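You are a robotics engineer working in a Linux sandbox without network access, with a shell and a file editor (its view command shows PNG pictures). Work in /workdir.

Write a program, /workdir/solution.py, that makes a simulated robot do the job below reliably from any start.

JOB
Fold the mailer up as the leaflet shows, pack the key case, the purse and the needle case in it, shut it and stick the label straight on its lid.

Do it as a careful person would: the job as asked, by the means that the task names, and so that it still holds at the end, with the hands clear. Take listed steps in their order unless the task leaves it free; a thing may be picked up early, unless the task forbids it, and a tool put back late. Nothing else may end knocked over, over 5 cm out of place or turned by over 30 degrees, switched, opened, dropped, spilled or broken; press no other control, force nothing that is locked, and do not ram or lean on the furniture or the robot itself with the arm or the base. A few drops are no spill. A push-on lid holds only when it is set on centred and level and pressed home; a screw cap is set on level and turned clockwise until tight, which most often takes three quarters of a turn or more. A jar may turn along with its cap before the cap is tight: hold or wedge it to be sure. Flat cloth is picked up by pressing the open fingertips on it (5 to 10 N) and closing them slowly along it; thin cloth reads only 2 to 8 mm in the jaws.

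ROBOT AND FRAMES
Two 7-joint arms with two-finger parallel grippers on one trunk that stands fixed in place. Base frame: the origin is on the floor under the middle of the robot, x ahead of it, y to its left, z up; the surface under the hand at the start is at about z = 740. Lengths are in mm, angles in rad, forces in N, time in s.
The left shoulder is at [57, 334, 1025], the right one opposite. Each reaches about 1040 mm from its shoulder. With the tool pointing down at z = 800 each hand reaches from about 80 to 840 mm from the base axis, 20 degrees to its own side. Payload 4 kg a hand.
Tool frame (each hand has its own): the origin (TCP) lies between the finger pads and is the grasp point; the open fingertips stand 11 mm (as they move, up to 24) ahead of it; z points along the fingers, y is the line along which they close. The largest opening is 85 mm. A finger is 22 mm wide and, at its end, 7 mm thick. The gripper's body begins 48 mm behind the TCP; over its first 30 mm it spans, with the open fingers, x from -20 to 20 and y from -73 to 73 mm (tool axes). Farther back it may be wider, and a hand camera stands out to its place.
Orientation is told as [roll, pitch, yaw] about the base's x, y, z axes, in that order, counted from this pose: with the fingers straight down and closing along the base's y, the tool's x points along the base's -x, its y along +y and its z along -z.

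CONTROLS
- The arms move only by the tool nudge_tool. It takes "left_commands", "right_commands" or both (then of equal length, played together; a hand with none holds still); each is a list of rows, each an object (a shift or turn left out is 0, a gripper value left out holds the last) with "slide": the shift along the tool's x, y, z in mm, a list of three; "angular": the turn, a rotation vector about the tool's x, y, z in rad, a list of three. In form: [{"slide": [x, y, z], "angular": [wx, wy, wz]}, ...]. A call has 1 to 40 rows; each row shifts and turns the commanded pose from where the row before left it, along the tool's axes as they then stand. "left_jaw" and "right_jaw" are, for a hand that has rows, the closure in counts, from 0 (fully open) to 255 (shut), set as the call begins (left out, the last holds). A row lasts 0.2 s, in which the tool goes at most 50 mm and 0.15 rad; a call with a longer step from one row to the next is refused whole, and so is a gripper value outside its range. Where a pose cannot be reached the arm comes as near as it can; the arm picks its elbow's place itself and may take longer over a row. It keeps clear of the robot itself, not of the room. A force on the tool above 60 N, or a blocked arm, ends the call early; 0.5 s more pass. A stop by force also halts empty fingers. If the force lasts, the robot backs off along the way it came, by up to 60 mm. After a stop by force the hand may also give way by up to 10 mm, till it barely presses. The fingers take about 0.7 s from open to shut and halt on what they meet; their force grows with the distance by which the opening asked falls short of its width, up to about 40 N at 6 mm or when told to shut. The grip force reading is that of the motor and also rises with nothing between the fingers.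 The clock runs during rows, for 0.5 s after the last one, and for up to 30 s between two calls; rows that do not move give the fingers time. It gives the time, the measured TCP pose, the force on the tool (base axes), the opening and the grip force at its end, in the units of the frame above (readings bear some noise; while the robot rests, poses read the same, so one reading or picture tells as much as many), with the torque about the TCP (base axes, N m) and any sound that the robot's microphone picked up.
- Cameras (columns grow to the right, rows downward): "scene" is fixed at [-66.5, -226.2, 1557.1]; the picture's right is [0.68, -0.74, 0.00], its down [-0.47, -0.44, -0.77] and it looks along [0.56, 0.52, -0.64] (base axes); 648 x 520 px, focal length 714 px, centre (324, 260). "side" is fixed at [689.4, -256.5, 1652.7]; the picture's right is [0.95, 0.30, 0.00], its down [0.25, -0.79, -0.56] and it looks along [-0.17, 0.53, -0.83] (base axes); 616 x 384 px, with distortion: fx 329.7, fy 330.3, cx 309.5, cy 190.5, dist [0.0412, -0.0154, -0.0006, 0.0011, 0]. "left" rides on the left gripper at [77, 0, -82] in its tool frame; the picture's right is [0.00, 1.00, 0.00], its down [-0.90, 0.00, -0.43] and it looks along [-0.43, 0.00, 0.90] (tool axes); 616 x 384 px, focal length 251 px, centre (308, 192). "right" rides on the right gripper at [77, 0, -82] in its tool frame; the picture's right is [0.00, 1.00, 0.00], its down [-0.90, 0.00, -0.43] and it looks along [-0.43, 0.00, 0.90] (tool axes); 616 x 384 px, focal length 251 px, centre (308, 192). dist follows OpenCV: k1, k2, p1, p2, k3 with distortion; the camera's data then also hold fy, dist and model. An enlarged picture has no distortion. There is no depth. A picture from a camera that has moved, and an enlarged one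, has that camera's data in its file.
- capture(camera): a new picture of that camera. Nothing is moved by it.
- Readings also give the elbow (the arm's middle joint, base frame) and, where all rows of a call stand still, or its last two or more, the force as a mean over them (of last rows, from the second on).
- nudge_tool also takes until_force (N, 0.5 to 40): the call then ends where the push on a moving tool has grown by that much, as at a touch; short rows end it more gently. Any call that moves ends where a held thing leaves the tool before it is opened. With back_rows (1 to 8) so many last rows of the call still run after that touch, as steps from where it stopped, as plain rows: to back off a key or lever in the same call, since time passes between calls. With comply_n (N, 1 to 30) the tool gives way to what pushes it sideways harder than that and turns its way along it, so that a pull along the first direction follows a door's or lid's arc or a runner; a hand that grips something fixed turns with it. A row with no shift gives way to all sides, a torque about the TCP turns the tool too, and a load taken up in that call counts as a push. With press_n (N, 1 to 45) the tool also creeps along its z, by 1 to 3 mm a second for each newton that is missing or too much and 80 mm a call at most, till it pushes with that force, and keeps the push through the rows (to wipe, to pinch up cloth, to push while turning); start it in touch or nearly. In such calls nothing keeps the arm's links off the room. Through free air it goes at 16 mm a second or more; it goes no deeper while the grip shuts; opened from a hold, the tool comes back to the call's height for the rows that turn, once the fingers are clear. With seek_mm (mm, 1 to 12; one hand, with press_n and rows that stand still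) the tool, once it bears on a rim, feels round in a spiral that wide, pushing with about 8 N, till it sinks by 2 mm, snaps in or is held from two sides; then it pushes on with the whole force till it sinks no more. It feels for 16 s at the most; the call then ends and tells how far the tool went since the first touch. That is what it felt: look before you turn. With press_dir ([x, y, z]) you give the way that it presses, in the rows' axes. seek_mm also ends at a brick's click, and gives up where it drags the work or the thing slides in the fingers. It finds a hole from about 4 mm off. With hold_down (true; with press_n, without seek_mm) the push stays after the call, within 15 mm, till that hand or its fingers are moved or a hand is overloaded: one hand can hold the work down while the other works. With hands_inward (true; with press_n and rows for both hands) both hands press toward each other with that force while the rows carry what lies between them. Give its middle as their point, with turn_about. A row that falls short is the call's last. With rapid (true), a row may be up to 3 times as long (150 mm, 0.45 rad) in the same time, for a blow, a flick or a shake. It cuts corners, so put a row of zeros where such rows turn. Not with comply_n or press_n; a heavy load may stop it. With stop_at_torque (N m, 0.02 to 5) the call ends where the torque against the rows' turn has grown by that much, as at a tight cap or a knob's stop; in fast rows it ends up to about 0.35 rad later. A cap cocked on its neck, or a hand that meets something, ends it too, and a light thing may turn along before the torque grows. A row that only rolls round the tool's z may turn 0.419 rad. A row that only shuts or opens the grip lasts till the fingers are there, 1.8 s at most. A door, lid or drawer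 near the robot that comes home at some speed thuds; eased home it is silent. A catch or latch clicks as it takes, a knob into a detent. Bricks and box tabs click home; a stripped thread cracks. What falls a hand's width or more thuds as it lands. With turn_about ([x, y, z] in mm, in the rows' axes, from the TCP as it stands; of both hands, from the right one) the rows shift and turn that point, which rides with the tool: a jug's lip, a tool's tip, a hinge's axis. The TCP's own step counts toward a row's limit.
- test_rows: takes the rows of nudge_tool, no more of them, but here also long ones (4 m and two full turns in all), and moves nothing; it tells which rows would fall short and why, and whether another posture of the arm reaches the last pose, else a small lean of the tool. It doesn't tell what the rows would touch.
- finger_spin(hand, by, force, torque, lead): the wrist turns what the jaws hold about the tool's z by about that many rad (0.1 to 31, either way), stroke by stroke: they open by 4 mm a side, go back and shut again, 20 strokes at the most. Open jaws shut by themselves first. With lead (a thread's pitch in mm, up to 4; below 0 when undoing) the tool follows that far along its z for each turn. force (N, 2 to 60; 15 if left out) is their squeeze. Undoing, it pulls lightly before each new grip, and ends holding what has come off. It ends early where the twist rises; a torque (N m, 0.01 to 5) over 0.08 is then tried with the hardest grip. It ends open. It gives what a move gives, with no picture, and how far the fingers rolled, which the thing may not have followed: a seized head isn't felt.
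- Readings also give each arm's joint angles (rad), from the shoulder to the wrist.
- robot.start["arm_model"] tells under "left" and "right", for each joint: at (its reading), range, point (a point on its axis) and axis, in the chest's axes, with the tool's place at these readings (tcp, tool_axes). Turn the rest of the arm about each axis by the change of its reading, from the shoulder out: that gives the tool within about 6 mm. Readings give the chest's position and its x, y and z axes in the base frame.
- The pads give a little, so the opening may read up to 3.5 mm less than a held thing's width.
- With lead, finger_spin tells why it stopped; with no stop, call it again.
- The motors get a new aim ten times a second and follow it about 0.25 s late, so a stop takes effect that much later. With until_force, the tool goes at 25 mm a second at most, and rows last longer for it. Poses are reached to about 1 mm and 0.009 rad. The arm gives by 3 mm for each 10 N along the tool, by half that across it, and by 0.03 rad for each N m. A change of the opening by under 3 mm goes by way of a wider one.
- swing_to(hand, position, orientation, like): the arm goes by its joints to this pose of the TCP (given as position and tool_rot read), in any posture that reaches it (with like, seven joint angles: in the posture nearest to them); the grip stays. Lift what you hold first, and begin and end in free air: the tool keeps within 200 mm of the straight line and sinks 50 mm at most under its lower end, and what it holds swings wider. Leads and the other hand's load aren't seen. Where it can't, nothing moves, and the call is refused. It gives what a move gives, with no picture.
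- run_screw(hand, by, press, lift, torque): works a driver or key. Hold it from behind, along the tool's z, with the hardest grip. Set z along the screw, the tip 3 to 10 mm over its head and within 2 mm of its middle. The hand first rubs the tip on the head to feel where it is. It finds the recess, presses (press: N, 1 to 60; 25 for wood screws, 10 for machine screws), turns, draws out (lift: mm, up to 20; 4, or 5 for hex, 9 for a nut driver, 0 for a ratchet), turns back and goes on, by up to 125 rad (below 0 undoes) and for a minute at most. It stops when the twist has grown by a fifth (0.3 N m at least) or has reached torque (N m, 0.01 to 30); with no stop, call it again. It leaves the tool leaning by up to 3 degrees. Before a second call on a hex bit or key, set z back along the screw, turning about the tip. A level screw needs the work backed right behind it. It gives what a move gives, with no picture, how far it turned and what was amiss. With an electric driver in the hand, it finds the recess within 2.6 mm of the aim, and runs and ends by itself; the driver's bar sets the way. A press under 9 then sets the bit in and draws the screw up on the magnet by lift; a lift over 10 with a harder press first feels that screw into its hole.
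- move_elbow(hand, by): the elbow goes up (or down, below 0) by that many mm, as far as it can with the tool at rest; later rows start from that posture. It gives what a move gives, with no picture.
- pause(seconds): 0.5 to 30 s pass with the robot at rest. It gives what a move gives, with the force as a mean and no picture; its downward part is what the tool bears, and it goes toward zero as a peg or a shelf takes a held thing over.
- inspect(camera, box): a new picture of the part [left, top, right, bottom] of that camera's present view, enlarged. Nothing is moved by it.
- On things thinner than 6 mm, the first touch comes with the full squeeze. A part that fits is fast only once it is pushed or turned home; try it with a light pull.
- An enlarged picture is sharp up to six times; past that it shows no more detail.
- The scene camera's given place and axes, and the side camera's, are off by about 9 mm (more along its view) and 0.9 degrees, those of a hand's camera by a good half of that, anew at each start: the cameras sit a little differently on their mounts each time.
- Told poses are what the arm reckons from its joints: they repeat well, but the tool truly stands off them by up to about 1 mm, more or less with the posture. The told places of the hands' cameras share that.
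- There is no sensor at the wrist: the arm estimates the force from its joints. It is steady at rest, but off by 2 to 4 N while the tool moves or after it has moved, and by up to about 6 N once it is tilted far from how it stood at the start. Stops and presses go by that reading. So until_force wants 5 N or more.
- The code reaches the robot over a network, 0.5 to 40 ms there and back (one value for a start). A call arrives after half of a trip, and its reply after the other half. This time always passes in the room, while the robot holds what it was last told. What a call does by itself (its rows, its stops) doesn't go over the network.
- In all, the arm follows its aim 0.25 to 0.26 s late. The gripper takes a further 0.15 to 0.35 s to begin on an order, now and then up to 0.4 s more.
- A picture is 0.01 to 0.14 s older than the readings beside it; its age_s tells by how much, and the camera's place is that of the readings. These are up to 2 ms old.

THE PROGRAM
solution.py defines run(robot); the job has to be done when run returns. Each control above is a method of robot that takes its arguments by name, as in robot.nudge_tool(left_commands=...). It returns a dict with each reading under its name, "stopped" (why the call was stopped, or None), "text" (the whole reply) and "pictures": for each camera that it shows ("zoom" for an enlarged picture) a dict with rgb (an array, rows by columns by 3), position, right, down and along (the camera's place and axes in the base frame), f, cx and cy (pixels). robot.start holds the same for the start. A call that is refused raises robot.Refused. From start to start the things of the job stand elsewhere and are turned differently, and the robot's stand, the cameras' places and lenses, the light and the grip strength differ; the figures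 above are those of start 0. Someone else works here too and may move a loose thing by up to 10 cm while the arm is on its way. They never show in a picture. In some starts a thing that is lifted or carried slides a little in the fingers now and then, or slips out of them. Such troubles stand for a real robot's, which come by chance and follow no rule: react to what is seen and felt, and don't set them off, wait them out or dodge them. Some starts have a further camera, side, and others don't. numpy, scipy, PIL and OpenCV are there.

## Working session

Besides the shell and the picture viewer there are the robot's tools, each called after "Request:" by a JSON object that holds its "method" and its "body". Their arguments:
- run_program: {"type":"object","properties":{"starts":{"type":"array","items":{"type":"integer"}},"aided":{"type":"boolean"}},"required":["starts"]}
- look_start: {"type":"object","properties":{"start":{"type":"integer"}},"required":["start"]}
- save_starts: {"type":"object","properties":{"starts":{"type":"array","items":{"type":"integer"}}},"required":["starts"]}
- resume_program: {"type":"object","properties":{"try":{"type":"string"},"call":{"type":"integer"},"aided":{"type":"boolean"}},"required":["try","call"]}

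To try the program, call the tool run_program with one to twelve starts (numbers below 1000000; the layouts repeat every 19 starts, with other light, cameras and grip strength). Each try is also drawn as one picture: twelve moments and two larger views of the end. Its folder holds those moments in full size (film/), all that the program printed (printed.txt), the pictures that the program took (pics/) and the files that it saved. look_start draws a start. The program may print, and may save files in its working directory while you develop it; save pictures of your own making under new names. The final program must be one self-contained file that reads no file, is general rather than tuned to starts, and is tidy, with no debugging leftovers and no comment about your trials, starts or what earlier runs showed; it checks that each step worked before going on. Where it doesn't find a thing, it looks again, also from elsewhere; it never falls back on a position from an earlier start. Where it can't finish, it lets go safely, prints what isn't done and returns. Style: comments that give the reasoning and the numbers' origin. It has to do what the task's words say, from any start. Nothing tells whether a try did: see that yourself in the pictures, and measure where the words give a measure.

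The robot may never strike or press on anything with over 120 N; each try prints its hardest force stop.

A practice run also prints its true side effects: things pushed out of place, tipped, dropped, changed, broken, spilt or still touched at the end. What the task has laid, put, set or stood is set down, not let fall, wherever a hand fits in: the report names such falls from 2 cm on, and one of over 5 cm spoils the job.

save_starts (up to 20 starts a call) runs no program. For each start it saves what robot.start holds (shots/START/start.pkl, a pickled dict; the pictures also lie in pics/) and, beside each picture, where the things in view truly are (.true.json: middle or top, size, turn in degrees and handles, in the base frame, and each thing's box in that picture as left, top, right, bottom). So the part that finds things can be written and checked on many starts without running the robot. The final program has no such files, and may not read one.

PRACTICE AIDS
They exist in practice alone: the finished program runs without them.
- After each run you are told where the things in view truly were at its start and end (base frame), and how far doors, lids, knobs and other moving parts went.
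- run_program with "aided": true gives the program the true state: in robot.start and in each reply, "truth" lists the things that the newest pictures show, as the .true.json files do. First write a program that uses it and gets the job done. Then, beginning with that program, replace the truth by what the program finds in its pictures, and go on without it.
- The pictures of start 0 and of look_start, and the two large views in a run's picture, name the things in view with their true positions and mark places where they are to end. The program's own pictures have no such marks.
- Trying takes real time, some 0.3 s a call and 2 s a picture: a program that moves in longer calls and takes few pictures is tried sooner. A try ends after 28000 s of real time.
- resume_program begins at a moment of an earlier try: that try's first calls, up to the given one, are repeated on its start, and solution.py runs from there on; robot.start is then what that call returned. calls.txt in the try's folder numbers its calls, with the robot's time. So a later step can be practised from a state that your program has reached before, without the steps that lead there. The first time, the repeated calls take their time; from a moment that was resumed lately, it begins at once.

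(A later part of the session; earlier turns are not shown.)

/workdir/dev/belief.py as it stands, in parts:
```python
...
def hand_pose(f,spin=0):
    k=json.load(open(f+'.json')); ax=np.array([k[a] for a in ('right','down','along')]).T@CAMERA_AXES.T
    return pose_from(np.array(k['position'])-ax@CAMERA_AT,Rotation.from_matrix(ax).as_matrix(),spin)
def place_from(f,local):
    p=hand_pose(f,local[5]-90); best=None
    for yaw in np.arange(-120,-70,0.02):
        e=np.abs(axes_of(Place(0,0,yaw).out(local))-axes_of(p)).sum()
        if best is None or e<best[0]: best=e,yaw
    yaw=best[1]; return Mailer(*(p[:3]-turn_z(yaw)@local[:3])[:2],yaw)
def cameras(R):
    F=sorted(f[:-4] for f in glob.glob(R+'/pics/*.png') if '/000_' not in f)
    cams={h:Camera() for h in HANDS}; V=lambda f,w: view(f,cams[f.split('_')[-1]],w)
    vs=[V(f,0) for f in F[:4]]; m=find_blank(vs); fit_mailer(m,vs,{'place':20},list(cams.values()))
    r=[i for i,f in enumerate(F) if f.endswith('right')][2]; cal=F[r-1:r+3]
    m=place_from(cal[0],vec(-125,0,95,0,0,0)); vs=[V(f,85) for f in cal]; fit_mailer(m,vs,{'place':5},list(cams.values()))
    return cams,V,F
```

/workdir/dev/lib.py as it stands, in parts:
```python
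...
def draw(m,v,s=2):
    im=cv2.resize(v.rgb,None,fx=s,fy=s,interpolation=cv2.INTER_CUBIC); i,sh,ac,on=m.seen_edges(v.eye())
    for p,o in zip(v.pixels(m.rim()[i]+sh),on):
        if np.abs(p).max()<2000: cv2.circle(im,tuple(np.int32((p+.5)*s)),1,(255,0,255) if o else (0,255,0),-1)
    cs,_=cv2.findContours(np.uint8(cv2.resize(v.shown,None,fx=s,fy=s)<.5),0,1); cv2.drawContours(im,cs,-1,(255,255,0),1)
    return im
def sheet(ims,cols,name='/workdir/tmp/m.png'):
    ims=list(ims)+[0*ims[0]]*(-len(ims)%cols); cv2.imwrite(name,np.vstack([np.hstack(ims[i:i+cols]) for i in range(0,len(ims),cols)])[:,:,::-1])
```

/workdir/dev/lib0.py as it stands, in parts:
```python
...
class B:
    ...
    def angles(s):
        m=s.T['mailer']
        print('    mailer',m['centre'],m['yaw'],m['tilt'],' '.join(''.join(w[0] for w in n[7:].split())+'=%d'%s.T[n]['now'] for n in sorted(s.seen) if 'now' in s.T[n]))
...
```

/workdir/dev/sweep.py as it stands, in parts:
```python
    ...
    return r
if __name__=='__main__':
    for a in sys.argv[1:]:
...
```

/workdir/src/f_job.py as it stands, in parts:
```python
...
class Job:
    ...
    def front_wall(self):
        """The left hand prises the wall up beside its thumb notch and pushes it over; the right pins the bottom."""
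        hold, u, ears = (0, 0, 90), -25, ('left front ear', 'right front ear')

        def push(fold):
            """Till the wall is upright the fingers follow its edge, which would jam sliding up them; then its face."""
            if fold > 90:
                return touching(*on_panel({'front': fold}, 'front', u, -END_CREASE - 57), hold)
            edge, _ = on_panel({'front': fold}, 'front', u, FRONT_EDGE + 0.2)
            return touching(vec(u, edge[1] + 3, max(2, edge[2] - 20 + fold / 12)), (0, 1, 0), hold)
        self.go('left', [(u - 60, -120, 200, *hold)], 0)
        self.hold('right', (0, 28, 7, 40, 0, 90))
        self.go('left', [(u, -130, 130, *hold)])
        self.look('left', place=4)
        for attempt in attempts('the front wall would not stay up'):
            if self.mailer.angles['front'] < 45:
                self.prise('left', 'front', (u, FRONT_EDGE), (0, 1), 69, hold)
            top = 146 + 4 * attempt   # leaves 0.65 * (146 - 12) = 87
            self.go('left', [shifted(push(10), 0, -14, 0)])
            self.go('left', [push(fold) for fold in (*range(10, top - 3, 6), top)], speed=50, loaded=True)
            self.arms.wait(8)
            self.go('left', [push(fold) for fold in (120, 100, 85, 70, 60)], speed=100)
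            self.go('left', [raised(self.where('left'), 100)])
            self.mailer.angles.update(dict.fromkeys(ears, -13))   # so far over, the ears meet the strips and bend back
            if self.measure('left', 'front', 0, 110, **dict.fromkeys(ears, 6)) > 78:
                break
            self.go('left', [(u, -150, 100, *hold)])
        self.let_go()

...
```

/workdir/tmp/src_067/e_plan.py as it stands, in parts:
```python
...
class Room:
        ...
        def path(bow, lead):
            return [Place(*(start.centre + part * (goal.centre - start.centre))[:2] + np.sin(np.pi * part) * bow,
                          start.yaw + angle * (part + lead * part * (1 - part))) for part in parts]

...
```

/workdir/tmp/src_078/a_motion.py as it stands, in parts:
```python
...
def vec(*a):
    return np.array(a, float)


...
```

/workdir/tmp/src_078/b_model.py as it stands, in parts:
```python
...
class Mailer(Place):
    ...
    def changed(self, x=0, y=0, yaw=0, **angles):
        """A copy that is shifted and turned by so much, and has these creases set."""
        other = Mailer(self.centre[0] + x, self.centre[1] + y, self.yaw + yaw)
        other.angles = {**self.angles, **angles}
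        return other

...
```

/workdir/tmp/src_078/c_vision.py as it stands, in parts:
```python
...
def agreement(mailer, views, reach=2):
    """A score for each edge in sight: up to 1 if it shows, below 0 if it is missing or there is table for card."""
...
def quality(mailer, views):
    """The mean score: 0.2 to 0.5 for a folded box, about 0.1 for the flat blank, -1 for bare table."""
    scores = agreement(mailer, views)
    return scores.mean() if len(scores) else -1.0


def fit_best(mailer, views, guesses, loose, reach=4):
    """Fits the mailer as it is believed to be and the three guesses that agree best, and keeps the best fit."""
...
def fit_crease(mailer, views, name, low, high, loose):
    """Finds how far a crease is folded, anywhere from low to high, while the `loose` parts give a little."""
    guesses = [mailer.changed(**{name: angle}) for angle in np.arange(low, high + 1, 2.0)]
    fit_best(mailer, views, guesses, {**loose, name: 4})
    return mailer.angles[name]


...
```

```bash
cd /workdir && cat dev/tail.py; cat dev/build.sh; cat tmp/extra_106.py; echo ------; cat tmp/extra.py; cat dev/belief.py; ls runs | tail -30; ls runs/078_start103 runs/078_start103/pics | head -120
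```

```text
# =========================================================================== development harness
import pickle, time, traceback, base64
np.set_printoptions(precision=1, suppress=True, linewidth=200)
TRUE = {n: 'mailer ' + {'front': 'front wall', 'back': 'back wall', 'flap': 'tuck flap'}.get(n, n.replace('outer', 'outer wall').replace('inner', 'inner wall').replace('top', 'wall top').replace('wing', 'lid wing')) for n in PANELS if n != 'bottom'}
LIM = np.array([3.05, 2.2, 3.05, 2.53, 3.05, 2.03, 3.05])
LOG = open('log.txt', 'w', buffering=1)
def log(*a): print(*a, file=LOG)
short = lambda n: ''.join(w[0] for w in n.split()) if ' ' in n else n


class Spy:
    def __init__(s, robot, n=0):
        s._r, s.start, s.Refused, s.n, s.T, s.new, s.t, s.trace = robot, robot.start, robot.Refused, n, {}, {}, 0, []
        s.take(robot.start)

    def take(s, r):
        t = r.get('truth') or []
        s.new = {x['name']: x for x in (t['things'] if isinstance(t, dict) else t)}
        s.T.update(s.new)

    def __getattr__(s, name):
        def call(**k):
            s.n += 1
            try: r = getattr(s._r, name)(**k)
            except s.Refused as e:
                log('  #%d REFUSED %s' % (s.n, str(e)[:300])); raise
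            if name in ('capture', 'inspect'): s.take(r)
            s.t = r.get('t', s.t)
            if name == 'test_rows' and 'short' in r['text']: log('  #%d test of %d rows: %s' % (s.n, len(k['left_commands']), r['text'][:160]))
            if name == 'swing_to': log('  #%d swing %s %.0f s from %s to %s' % (s.n, k['hand'], r['t'] - s.trace[-1][2]['t'], np.round(s.trace[-1][2][k['hand'] + '_joint angles'], 1).tolist(), np.round(r[k['hand'] + '_joint angles'], 1).tolist()))
            if name != 'capture' and 'left_position' in r:
                s.trace.append((s.n, name, {a: b for a, b in r.items() if a not in ('pictures', 'truth')}, {a: b for a, b in k.items() if 'commands' not in a}))
                for h in HANDS:
                    q = np.array(r[h + '_joint angles'])
                    if (h + '_commands' in k) and ((LIM - np.abs(q)).min() < 0.02 or q[3] < 0.05): log('  #%d limit %s %s' % (s.n, h, np.round(q, 2).tolist()))
                if r['stopped'] and 'as much as was asked' not in r['stopped']: log('  #%d STOP %s' % (s.n, r['stopped'][:110]))
                for l in r['text'].split('\n'):
                    if 'short by' in l or re.search('click|thud|crack|sound', l): log('  #%d %s' % (s.n, l[:200]))
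            return r
        return call


def true_mailer(T):
    P, Q = [], []
    for n, (par, pt, way, _) in PANELS.items():
        if par == 'bottom' and TRUE[n] in T: P.append(pt); Q.append(T[TRUE[n]]['pivot'][:2])
    if 'mailer' in T: P.append((0, 0)); Q.append(T['mailer']['centre'][:2])
    if len(P) < 2: return None
    P, Q = np.array(P, float), np.array(Q); p, q = P - P.mean(0), Q - Q.mean(0)
    a = np.degrees(np.arctan2((p[:, 0] * q[:, 1] - p[:, 1] * q[:, 0]).sum(), (p * q).sum()))
    if 'mailer' in T and len(P) < 4: a = T['mailer']['yaw']
    m = Mailer(*(Q.mean(0) - turn_z(a)[:2, :2] @ P.mean(0)), a)
    m.angles = {n: T[k]['now'] for n, k in TRUE.items() if k in T}
    return m


class Dev(Job):
    FALLBACK = False

    def __init__(s, robot):
        super().__init__(robot); s.spy = robot; s.records = []; s.tag = ''

    def view(s, hand):
        v = s.last = super().view(hand); m = s.mailer
        s.records.append(dict(n=s.spy.n, hand=hand, tag=s.tag, w=s.arms.width(hand), mount=v.camera.mount.copy(), table=v.camera.table, truth=s.spy.new,
                              belief=m and (*m.centre[:2], m.yaw, dict(m.angles)), poses={h: s.arms.pose(h) for h in HANDS}, widths={h: s.arms.width(h) for h in HANDS}))
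        return v

    def report(s, what, names=(), fallback=True):
        m, t = s.mailer, true_mailer(s.spy.new)
        s.records[-1].update(what=what, after=(*m.centre[:2], m.yaw, dict(m.angles)))
        if t is None:
            return log('#%d t%.0f %s %s' % (s.spy.n, s.spy.t, s.tag, what[0]), m.centre[:2], '%.1f' % m.yaw, *['%s=%.0f' % (short(n), m.angles[n]) for n in names])
        d = t.local(m.centre)[:2]; dy = wrap(m.yaw - t.yaw)
        off = {n: m.angles[n] - a for n, a in t.angles.items()}
        bad = np.hypot(*d) > 5 or abs(dy) > 2 or any(abs(off.get(n, 0)) > 8 for n in names)
        log('#%d t%.0f %s %s at %s %.0f err %s %.1f' % (s.spy.n, s.spy.t, s.tag, what[0], t.centre[:2].round().astype(int), t.yaw, d, dy),
            *['%s=%.0f(%.0f)' % (short(n), m.angles[n], t.angles.get(n, np.nan)) for n in names], '|',
            *['%s %.0f(%.0f)' % (short(n), m.angles[n], t.angles[n]) for n, o in off.items() if abs(o) > 6 and n not in names],
            *(['tilt', s.spy.new['mailer']['tilt']] if s.spy.new.get('mailer', {}).get('tilt') else []), 'q%.2f' % agreement(m, [s.last]).mean(), '<<< BAD' if bad else '')
        if bad and s.FALLBACK and fallback:
            m.centre, m.yaw = t.centre, t.yaw; m.angles.update(t.angles)

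    def look(s, *a, **k):
        super().look(*a, **k); s.report(('look', a, k), [n for n in k if n in PANELS])

    def measure(s, hand, name, *a, **k):
        super().measure(hand, name, *a, **k); s.report(('measure', (hand, name, *a), k), [name] + [n for n in k if n in PANELS]); return s.mailer.angles[name]

    def look_at_lid(s):
        super().look_at_lid(); T = {}
        for r in s.records[-2:]: T.update(r['truth'])
        s.spy.new = T; s.report(('lid',), ['lid', 'flap', 'back', 'left wing', 'right wing'])

    def pull_clear(s, name):
        r = super().pull_clear(name)
        if r: s.things('pulled clear', [name])
        return r

    def find_blank_again(s):
        super().find_blank_again(); s.report(('blank',))

    def things(s, what, names):
        for n in names:
            p, t = s.label if n == 'label' else s.items[n], s.spy.new.get(n)
            if t: log('#%d t%.0f %s %s true %s %s tilt %s err %s %.0f' % (s.spy.n, s.spy.t, what, n, t['centre'], t['yaw'], t['tilt'], p.centre[:2] - t['centre'][:2], wrap(p.yaw - t['yaw'], 180)))

    def survey(s):
        super().survey(); s.spy.new = s.spy.T; s.report(('survey',)); s.things('survey', [*ITEMS, 'label'])
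        log('edge', s.room.edge, 'mounts', *[c.mount for c in s.cameras.values()])

    def drag(s, path):
        log('drag to', path[-1].centre[:2], '%.0f' % path[-1].yaw, 'B', s.packing.centre[:2], s.packing.yaw, 'C', s.shutting.centre[:2]); super().drag(path)

    def pick(s, name, leans):
        r = super().pick(name, leans); s.things('picked lean %s spin %.0f w%.1f' % (r, s.arms.aim['left'][5], s.arms.width('left')), [name]); return r

    def find_label_again(s):
        super().find_label_again(); s.things('again', ['label'])

    def pack(s, name, *a):
        def spy_find(n, v, g=GRID, level=0.0, f=find_item):
            p = f(n, v, g, level); t = s.spy.new.get(n)
            if level: log('  held', n, p and (s.mailer.local(p.centre)[:2], wrap(p.yaw - s.mailer.yaw, 180)), 'true', t and s.mailer.local(vec(*t['centre'])))
            return p
        real = find_item; globals()['find_item'] = spy_find
        try: super().pack(name, *a)
        finally: globals()['find_item'] = real
        s.report(('look', ('left',), {'back': 2}), ['back']); t = s.spy.new.get(name)
        if t: log('packed', name, s.mailer.local(vec(*t['centre'])), 'yaw', wrap(t['yaw'] - s.mailer.yaw, 180), 'tilt', t['tilt'])

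    def held_label(s, e):
        p = super().held_label(e); t = s.spy.new.get('label')
        if t: log('held label: seen', e.local(p.centre), '%.1f' % wrap(p.yaw - e.yaw), 'true', e.local(vec(*t['centre'])), '%.1f' % wrap(t['yaw'] - e.yaw), 'tilt', t['tilt'])
        return p

    def calibrate(s):
        was = [c.mount.copy() for c in s.cameras.values()]; super().calibrate(); s.report(('calibrate',))
        log('mount change', *[np.round(c.mount - w, 2).tolist() for c, w in zip(s.cameras.values(), was)])

    def stick(s, *a):
        s.things('peeled', ['label']); log('askew', a)
        try: super().stick(*a)
        finally:
            t, m = s.spy.new.get('label'), true_mailer(s.spy.new)
            if t and m: log('label on lid', m.local(vec(*t['centre'])), 'yaw %.1f' % wrap(t['yaw'] - m.yaw), 'tilt', t['tilt'], t['foot_top_z'])

    def state(s):
        d = {k: v for k, v in vars(s).items() if k not in ('arms', 'spy', 'records', 'last')}
        flat = lambda o: ('@', type(o).__name__, {k: flat(v) for k, v in vars(o).items()}) if type(o).__name__ in ('Camera', 'Mailer', 'Place', 'Room') else {k: flat(v) for k, v in o.items()} if isinstance(o, dict) else o
        return dict(job=flat(d), aim=s.arms.aim, n=s.spy.n)

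    def restore(s, state):
        def build(o):
            if isinstance(o, tuple) and len(o) == 3 and isinstance(o[0], str) and o[0] == '@':
                x = object.__new__(globals()[o[1]]); vars(x).update({k: build(v) for k, v in o[2].items()}); return x
            return {k: build(v) for k, v in o.items()} if isinstance(o, dict) else o
        vars(s).update(build(state['job'])); s.arms.aim = state['aim']; s.spy.n = state['n']


def _tagged(name):
    def f(s, *a, **k):
        was, s.tag = s.tag, name + ''.join('_' + x for x in a if isinstance(x, str)).replace(' ', '_')
        try: return getattr(Job, name)(s, *a, **k)
        finally: s.tag = was
    return f
for _n in ('ear', 'side_wall', 'raise_lid', 'peel', 'catch_wings', 'crease_flap', 'tuck'): setattr(Dev, _n, _tagged(_n))


def dev_run(robot, until=None, state=None, first=None, extra=None, cls=None):
    import zlib
    spy = Spy(robot); job = (cls or Dev)(spy); t0 = time.time()
    steps = job.steps(); names = [f.__name__ for _, f in steps]
    if state: job.restore(pickle.loads(zlib.decompress(base64.b64decode(state))))
    try:
        for (_, step), name in list(zip(steps, names))[names.index(first) if first else 0:]:
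            if name == until: break
            job.tag = name
            open('state_%s.txt' % name, 'wb').write(base64.b64encode(zlib.compress(pickle.dumps(job.state()))))
            log('== %s #%d t%.0f real %.0f' % (name, spy.n, spy.t, time.time() - t0))
            step()
        if extra: extra(job)
        print('OK t%.0f real %.0f' % (spy.t, time.time() - t0)); log('OK t%.0f real %.0f' % (spy.t, time.time() - t0))
    except (Failed, robot.Refused) as e:
        print('FAILED in', job.tag, e); log('FAILED #%d t%.0f' % (spy.n, spy.t), job.tag, e, [l.split(', in ')[1].split()[0] + ':' + re.search(r'line (\d+)', l)[1] for l in traceback.format_tb(e.__traceback__) if ', in ' in l][1:])
        for c in ('scene', *HANDS): spy.capture(camera=c)
        log({short(n): spy.T[k]['now'] for n, k in TRUE.items() if k in spy.T})
        job.withdraw()
    except Exception:
        log(traceback.format_exc()); print(traceback.format_exc()[-400:])
    finally:
        pickle.dump(job.records, open('records.pkl', 'wb')); pickle.dump(spy.trace, open('trace.pkl', 'wb'))
#!/bin/bash
# build.sh final | build.sh 'dev_run arguments' [state file]   (extra code on tmp/extra.py if EXTRA=1)
cd /workdir
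if [ "$1" = final ]; then cat src/*.py > solution.py; else
cat src/*.py dev/tail.py > solution.py
[ -n "$EXTRA" ] && cat tmp/extra.py >> solution.py
if [ -n "$2" ]; then echo "STATE='$(cat $2)'" >> solution.py; else echo "STATE=None" >> solution.py; fi
printf "\ndef run(robot):\n    dev_run(robot, state=STATE, $1)\n" >> solution.py; fi
python -m py_compile solution.py && wc -l solution.py

import zlib
B106 = pickle.loads(base64.b64decode('gASVPAMAAAAAAAB9lCiMAWOUjBZudW1weS5fY29yZS5tdWx0aWFycmF5lIwMX3JlY29uc3RydWN0lJOUjAVudW1weZSMB25kYXJyYXmUk5RLAIWUQwFilIeUUpQoSwFLA4WUaAWMBWR0eXBllJOUjAJmOJSJiIeUUpQoSwOMATyUTk5OSv////9K/////0sAdJRiiUMY3HfUszIrfUC8ORRxoZx0QAAAAAAAIIdAlHSUYowDeWF3lGgCjAZzY2FsYXKUk5RoEUMI1IL68GeZV8CUhpRSlIwGYW5nbGVzlH2UKIwFZnJvbnSUS1eMBGJhY2uUS1eMA2xpZJRLAowEZmxhcJRLCowKbGVmdCBvdXRlcpRHAAAAAAAAAACMCGxlZnQgdG9wlEcAAAAAAAAAAIwKbGVmdCBpbm5lcpRHAAAAAAAAAACMDmxlZnQgZnJvbnQgZWFylEtXjA1sZWZ0IGJhY2sgZWFylEtXjAlsZWZ0IHdpbmeURwAAAAAAAAAAjAtyaWdodCBvdXRlcpRoGGgRQwgjYA9RyMFBQJSGlFKUjAlyaWdodCB0b3CURwAAAAAAAAAAjAtyaWdodCBpbm5lcpRoGGgRQwhSrDnSpos+QJSGlFKUjA9yaWdodCBmcm9udCBlYXKUS1eMDnJpZ2h0IGJhY2sgZWFylEtXjApyaWdodCB3aW5nlEcAAAAAAAAAAHWMBGNhbXOUfZQojARsZWZ0lGgEaAdLAIWUaAmHlFKUKEsBSwaFlGgRiUMwjLkYSubW2b+kov0vgqX2P3/newwk2ug/MPqaHH7Jtj9YQNMPvXPkv08V/zVtUsa/lHSUYmgEaAdLAIWUaAmHlFKUKEsBSwOFlGgOjAJmNJSJiIeUUpQoSwNoEk5OTkr/////Sv////9LAHSUYolDDEnMpUCqGNK9ThxdPJR0lGKGlIwFcmlnaHSUaARoB0sAhZRoCYeUUpQoSwFLBoWUaBGJQzAUUBIB+RgOwAssPmff3RrAcoz/5aWc47+CnenBcoHKP+k3OOFZYdY/jLeChqgW5T+UdJRiaARoB0sAhZRoCYeUUpQoSwFLA4WUaEOJQwwahaNA2c+xvTGAXjyUdJRihpR1dS4='))
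def probe(job, what):
    spy = job.spy; T = {}
    for c in ('scene', 'right', 'left'):
        spy.capture(camera=c); T.update(spy.new)
    t = true_mailer(T); a = job.arms
    print(what, 't%.1f' % spy.t, t and (t.centre[:2], '%.1f' % t.yaw), 'tilt', T.get('mailer', {}).get('tilt'), {short(n): round(T[k]['now']) for n, k in TRUE.items() if k in T and abs(T[k]['now']) > 1})
    for h in HANDS: print('   ', h, t and t.into(a.pose(h)), 'F', t and t.local(t.centre + a.force(h)), 'w', a.width(h), np.round(a.reading[h + '_joint angles'], 2).tolist(), a.reading[h + '_elbow'])
def run(robot):
    spy = Spy(robot); job = Dev(spy); a = job.arms
    if robot.start['t'] < 300:
        probe(job, 'top'); return
    job.mailer = m = Mailer(*B106['c'][:2], B106['yaw']); m.angles = B106['angles']
    a.aim = {'left': a.pose('left', 90), 'right': a.pose('right', 0)}; job.holder = 'left', 0, 32
    probe(job, 'start')
    side, s, wide = 'right', 1, 55
    def under(radius, angle, lean=50):
        return finger_at(round_side_crease(s, radius, angle), wide, leaning(s * lean, 0), (-s, 0, 0))
    print('would aim', under(105, 88)); a.aim[side] = m.out(under(105, 88))
    job.go(side, [roll_pose(s, curl, wide) for curl in (*range(45, 116, 10), 123, 130)], speed=40, spin_rate=25, loaded=True); probe(job, 'rolled'); print('aim', m.into(a.aim[side]))
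    for curl, opening in ((141, 42), (153, 30), (168, 18), (180, 12)):
        job.go(side, [roll_pose(s, curl, opening)], opening, speed=12, spin_rate=10, loaded=True, wait=1); probe(job, curl)
------

import zlib
B106 = pickle.loads(base64.b64decode('gASVPAMAAAAAAAB9lCiMAWOUjBZudW1weS5fY29yZS5tdWx0aWFycmF5lIwMX3JlY29uc3RydWN0lJOUjAVudW1weZSMB25kYXJyYXmUk5RLAIWUQwFilIeUUpQoSwFLA4WUaAWMBWR0eXBllJOUjAJmOJSJiIeUUpQoSwOMATyUTk5OSv////9K/////0sAdJRiiUMY3HfUszIrfUC8ORRxoZx0QAAAAAAAIIdAlHSUYowDeWF3lGgCjAZzY2FsYXKUk5RoEUMI1IL68GeZV8CUhpRSlIwGYW5nbGVzlH2UKIwFZnJvbnSUS1eMBGJhY2uUS1eMA2xpZJRLAowEZmxhcJRLCowKbGVmdCBvdXRlcpRHAAAAAAAAAACMCGxlZnQgdG9wlEcAAAAAAAAAAIwKbGVmdCBpbm5lcpRHAAAAAAAAAACMDmxlZnQgZnJvbnQgZWFylEtXjA1sZWZ0IGJhY2sgZWFylEtXjAlsZWZ0IHdpbmeURwAAAAAAAAAAjAtyaWdodCBvdXRlcpRoGGgRQwgjYA9RyMFBQJSGlFKUjAlyaWdodCB0b3CURwAAAAAAAAAAjAtyaWdodCBpbm5lcpRoGGgRQwhSrDnSpos+QJSGlFKUjA9yaWdodCBmcm9udCBlYXKUS1eMDnJpZ2h0IGJhY2sgZWFylEtXjApyaWdodCB3aW5nlEcAAAAAAAAAAHWMBGNhbXOUfZQojARsZWZ0lGgEaAdLAIWUaAmHlFKUKEsBSwaFlGgRiUMwjLkYSubW2b+kov0vgqX2P3/newwk2ug/MPqaHH7Jtj9YQNMPvXPkv08V/zVtUsa/lHSUYmgEaAdLAIWUaAmHlFKUKEsBSwOFlGgOjAJmNJSJiIeUUpQoSwNoEk5OTkr/////Sv////9LAHSUYolDDEnMpUCqGNK9ThxdPJR0lGKGlIwFcmlnaHSUaARoB0sAhZRoCYeUUpQoSwFLBoWUaBGJQzAUUBIB+RgOwAssPmff3RrAcoz/5aWc47+CnenBcoHKP+k3OOFZYdY/jLeChqgW5T+UdJRiaARoB0sAhZRoCYeUUpQoSwFLA4WUaEOJQwwahaNA2c+xvTGAXjyUdJRihpR1dS4='))
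def probe(job, what):
    spy = job.spy; T = {}
    for c in ('scene', 'right', 'left'):
        spy.capture(camera=c); T.update(spy.new)
    t = true_mailer(T); a = job.arms
    print(what, 't%.1f' % spy.t, t and (t.centre[:2], '%.1f' % t.yaw), 'tilt', T.get('mailer', {}).get('tilt'), {short(n): round(T[k]['now']) for n, k in TRUE.items() if k in T and abs(T[k]['now']) > 1})
    for h in HANDS: print('   ', h, t and t.into(a.pose(h)), 'F', t and t.local(t.centre + a.force(h)), 'w', a.width(h), np.round(a.reading[h + '_joint angles'], 2).tolist(), a.reading[h + '_elbow'])
def run(robot):
    spy = Spy(robot); job = Dev(spy); a = job.arms
    if robot.start['t'] < 300:
        probe(job, 'top'); return
    job.mailer = m = Mailer(*B106['c'][:2], B106['yaw']); m.angles = B106['angles']
    a.aim = {'left': a.pose('left', 90), 'right': a.pose('right', 0)}; job.holder = 'left', 0, 32
    probe(job, 'start')
    print(robot.start['text'])
"""Rebuilds the cameras' mounts of an unaided try from its pictures."""
import sys; sys.path.insert(0,'/workdir/dev')
from lib import *
import os, pickle, zlib, base64
def hand_pose(f,spin=0):
    k=json.load(open(f+'.json')); ax=np.array([k[a] for a in ('right','down','along')]).T@CAMERA_AXES.T
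    return pose_from(np.array(k['position'])-ax@CAMERA_AT,Rotation.from_matrix(ax).as_matrix(),spin)
def place_from(f,local):
    p=hand_pose(f,local[5]-90); best=None
    for yaw in np.arange(-120,-70,0.02):
        e=np.abs(axes_of(Place(0,0,yaw).out(local))-axes_of(p)).sum()
        if best is None or e<best[0]: best=e,yaw
    yaw=best[1]; return Mailer(*(p[:3]-turn_z(yaw)@local[:3])[:2],yaw)
def cameras(R):
    F=sorted(f[:-4] for f in glob.glob(R+'/pics/*.png') if '/000_' not in f)
    cams={h:Camera() for h in HANDS}; V=lambda f,w: view(f,cams[f.split('_')[-1]],w)
    vs=[V(f,0) for f in F[:4]]; m=find_blank(vs); fit_mailer(m,vs,{'place':20},list(cams.values()))
    r=[i for i,f in enumerate(F) if f.endswith('right')][2]; cal=F[r-1:r+3]
    m=place_from(cal[0],vec(-125,0,95,0,0,0)); vs=[V(f,85) for f in cal]; fit_mailer(m,vs,{'place':5},list(cams.values()))
    return cams,V,F
075_start78
076_start88
076_start89
076_start90
076_start91
076_start92
076_start93
076_start94
076_start95
076_start96
076_start97
076_start98
076_start99
078_start100
078_start101
078_start102
078_start103
078_start104
078_start105
078_start106
078_start107
078_start108
078_start109
078_start110
078_start111
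079_start106
080_start103
081_start106
082_start106
083_start106
runs/078_start103:
calls.txt
film
film.png
pics
printed.txt
solution.py

runs/078_start103/pics:
000_left.json
000_left.png
000_right.json
000_right.png
000_scene.json
000_scene.png
000_side.json
000_side.png
003_left.json
003_left.png
005_right.json
005_right.png
013_left.json
013_left.png
016_right.json
016_right.png
020_left.json
020_left.png
026_left.json
026_left.png
047_left.json
047_left.png
053_left.json
053_left.png
075_left.json
075_left.png
087_left.json
087_left.png
093_left.json
093_left.png
095_right.json
095_right.png
103_left.json
103_left.png
105_right.json
105_right.png
115_left.json
115_left.png
124_left.json
124_left.png
133_left.json
133_left.png
142_left.json
142_left.png
152_left.json
152_left.png
183_left.json
183_left.png
199_left.json
199_left.png
226_left.json
226_left.png
234_left.json
234_left.png
263_right.json
263_right.png
272_right.json
272_right.png
288_right.json
288_right.png
296_right.json
296_right.png
304_right.json
304_right.png
357_left.json
357_left.png
365_left.json
365_left.png
373_left.json
373_left.png
380_left.json
380_left.png
```

```bash
cd /workdir && sed -n 128,200p runs/078_start103/calls.txt | cut -c1-150; cat dev/lib.py
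```

```text
128 212.7 s nudge_tool
129 214.6 s nudge_tool
130 215.9 s nudge_tool
131 218.0 s nudge_tool
132 219.9 s nudge_tool
133 220.7 s nudge_tool
134 221.8 s nudge_tool
135 223.2 s move_elbow
136 224.3 s nudge_tool
137 226.2 s move_elbow
138 227.5 s nudge_tool
139 230.0 s move_elbow
140 232.4 s nudge_tool
141 233.7 s nudge_tool
142 241.4 s nudge_tool
143 247.9 s pause
144 250.4 s nudge_tool
145 252.8 s nudge_tool
146 255.1 s nudge_tool
147 257.0 s nudge_tool
148 259.1 s nudge_tool
149 260.4 s nudge_tool
150 261.4 s pause
151 261.4 s capture
152 263.8 s nudge_tool
153 264.6 s nudge_tool
154 266.1 s nudge_tool
155 268.0 s move_elbow
156 269.9 s nudge_tool
157 271.3 s nudge_tool
158 273.7 s nudge_tool
159 275.8 s nudge_tool
160 279.2 s nudge_tool
161 287.7 s pause
162 290.2 s nudge_tool
163 291.8 s nudge_tool
164 292.8 s pause
165 292.8 s capture
166 294.4 s nudge_tool
167 296.4 s nudge_tool
168 299.1 s nudge_tool
169 301.6 s nudge_tool
170 303.3 s nudge_tool
171 304.4 s nudge_tool
172 305.6 s nudge_tool
173 307.2 s nudge_tool
174 310.1 s move_elbow
175 311.4 s nudge_tool
176 312.6 s nudge_tool
177 313.3 s nudge_tool
178 314.6 s nudge_tool
179 317.1 s move_elbow
180 319.2 s nudge_tool
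181 321.5 s move_elbow
182 324.0 s nudge_tool
183 325.3 s nudge_tool
184 327.9 s nudge_tool
185 331.8 s nudge_tool
186 339.3 s pause
187 342.6 s nudge_tool
188 343.6 s pause
189 343.6 s capture
190 347.3 s nudge_tool
191 351.0 s nudge_tool
192 358.5 s pause
193 361.0 s nudge_tool
194 361.9 s nudge_tool
195 362.9 s pause
196 363.0 s capture
197 364.7 s nudge_tool
198 366.1 s nudge_tool
199 368.4 s nudge_tool
200 370.2 s nudge_tool
import json,glob,numpy as np,cv2,sys,time
exec(''.join(open(f).read() for f in sorted(glob.glob('/workdir/src/[a-e]_*.py'))))
np.set_printoptions(precision=1,suppress=True,linewidth=200)
def pic(f):
    c=json.load(open(f+'.json')); c['rgb']=np.ascontiguousarray(cv2.imread(f+'.png')[:,:,::-1]); return c
def view(f,cam,w=None):
    c=pic(f); v=View(c,cam,c.get('w',0) if w is None else w); v.rgb=c['rgb']; v.meta=c; return v
def true_pose(T):
    "blank pose from the hinges' pivots"
    t=T['mailer']; yaw=t['yaw']; P=[];Q=[]
    for n,(par,pt,way,_) in PANELS.items():
        k='mailer '+{'front':'front wall','back':'back wall','flap':'tuck flap'}.get(n,n.replace('outer','outer wall').replace('inner','inner wall').replace('top','wall top').replace('wing','lid wing'))
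        if k in T and 'ear' not in n and 'wing' not in n and pt: P.append(pt);Q.append(T[k]['pivot'][:2])
    P=np.array(P+[(0,0)],float);Q=np.array(Q+[t['centre'][:2]]); p=P-P.mean(0);q=Q-Q.mean(0)
    a=np.degrees(np.arctan2((p[:,0]*q[:,1]-p[:,1]*q[:,0]).sum(),(p*q).sum())); return np.r_[Q.mean(0)-turn_z(a)[:2,:2]@P.mean(0),a]
def draw(m,v,s=2):
    im=cv2.resize(v.rgb,None,fx=s,fy=s,interpolation=cv2.INTER_CUBIC); i,sh,ac,on=m.seen_edges(v.eye())
    for p,o in zip(v.pixels(m.rim()[i]+sh),on):
        if np.abs(p).max()<2000: cv2.circle(im,tuple(np.int32((p+.5)*s)),1,(255,0,255) if o else (0,255,0),-1)
    cs,_=cv2.findContours(np.uint8(cv2.resize(v.shown,None,fx=s,fy=s)<.5),0,1); cv2.drawContours(im,cs,-1,(255,255,0),1)
    return im
def sheet(ims,cols,name='/workdir/tmp/m.png'):
    ims=list(ims)+[0*ims[0]]*(-len(ims)%cols); cv2.imwrite(name,np.vstack([np.hstack(ims[i:i+cols]) for i in range(0,len(ims),cols)])[:,:,::-1])
```

```bash
cd /workdir && cat > tmp/t_flap.py <<'EOF'
import sys; sys.path.insert(0,'/workdir/dev')
from belief import *
from multiprocessing import Pool
def one(R):
    cams,V,F=cameras(R)
    for f in F:
        p=hand_pose(f)
        if f.endswith('left') and abs(p[2]-985)<2 and abs(np.hypot(*p[3:5])-12)<1: break
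    m=place_from(f,vec(30,255,245,0,-12,90)); v=V(f,85)
    m.angles.update({'front':85,'left front ear':-13,'right front ear':-13,'lid':2,'flap':10})
    a=m.changed(); t0=time.time(); fit_crease(a,[v],'back',0,90,dict(place=2,lid=3,flap=5)); t1=time.time()
    b=a.changed(); fit_crease(b,[v],'flap',0,90,dict(place=1,lid=3,back=3)); t2=time.time()
    c=m.changed(); fit_best(c,[v],[m.changed(back=k,flap=fl,lid=l) for k in range(0,91,3) for l in (2,) for fl in range(10,71,10)],dict(place=2,back=4,lid=3,flap=5)); t3=time.time()
    s=lambda x:'b%.0f l%.0f f%.0f q%.2f S%.0f'%(x.angles['back'],x.angles['lid'],x.angles['flap'],quality(x,[v]),agreement(x,[v]).sum())
    pickle.dump(dict(c=m.centre,yaw=m.yaw,cams={h:(k.mount,k.table) for h,k in cams.items()}),open('tmp/b_%s.pkl'%R[-3:],'wb'))
    return '%s %s | %s | %s | %s  t %.1f %.1f %.1f'%(R,f[-8:],s(a),s(b),s(c),t1-t0,t2-t1,t3-t2),draw(c,v,1)
if __name__=='__main__':
    res=Pool(6).map(one,sorted(glob.glob('runs/078_start*')))
    for r in res: print(r[0])
    sheet([r[1] for r in res],3)
EOF
OMP_NUM_THREADS=1 python tmp/t_flap.py
```

```text
runs/078_start100 173_left | b50 l6 f3 q0.18 S40 | b50 l8 f7 q0.38 S52 | b51 l7 f7 q0.42 S45  t 1.2 1.3 4.0
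runs/078_start101 181_left | b48 l2 f10 q0.42 S102 | b53 l-3 f17 q0.58 S161 | b56 l-1 f2 q0.56 S156  t 1.2 1.3 3.8
runs/078_start102 196_left | b46 l2 f10 q0.38 S92 | b46 l2 f30 q0.41 S111 | b48 l2 f20 q0.43 S117  t 1.2 1.3 3.9
runs/078_start103 183_left | b44 l0 f10 q0.43 S100 | b44 l-0 f46 q0.47 S124 | b52 l1 f6 q0.45 S126  t 1.3 1.3 4.1
runs/078_start104 162_left | b52 l2 f9 q0.60 S106 | b51 l3 f8 q0.60 S106 | b46 l4 f22 q0.55 S115  t 1.2 1.2 4.0
runs/078_start105 168_left | b46 l2 f10 q0.38 S80 | b47 l0 f27 q0.45 S119 | b47 l2 f20 q0.48 S124  t 1.2 1.3 4.2
runs/078_start106 194_left | b54 l2 f9 q0.56 S65 | b53 l4 f-1 q0.37 S106 | b54 l2 f3 q0.33 S87  t 1.2 1.1 3.9
runs/078_start107 185_left | b52 l5 f7 q0.49 S75 | b52 l5 f7 q0.49 S75 | b52 l3 f2 q0.34 S90  t 1.2 1.1 4.0
runs/078_start108 187_left | b52 l2 f8 q0.59 S95 | b55 l-2 f0 q0.58 S99 | b46 l5 f22 q0.50 S98  t 1.2 1.2 4.0
runs/078_start109 187_left | b53 l2 f8 q0.59 S102 | b54 l1 f7 q0.60 S104 | b53 l2 f8 q0.59 S101  t 1.2 1.2 4.0
runs/078_start110 183_left | b50 l2 f10 q0.28 S44 | b50 l2 f18 q0.34 S61 | b49 l2 f20 q0.34 S61  t 1.2 1.2 3.7
runs/078_start111 164_left | b50 l2 f10 q0.46 S89 | b50 l2 f18 q0.51 S109 | b54 l2 f2 q0.46 S133  t 1.2 1.2 3.7
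```

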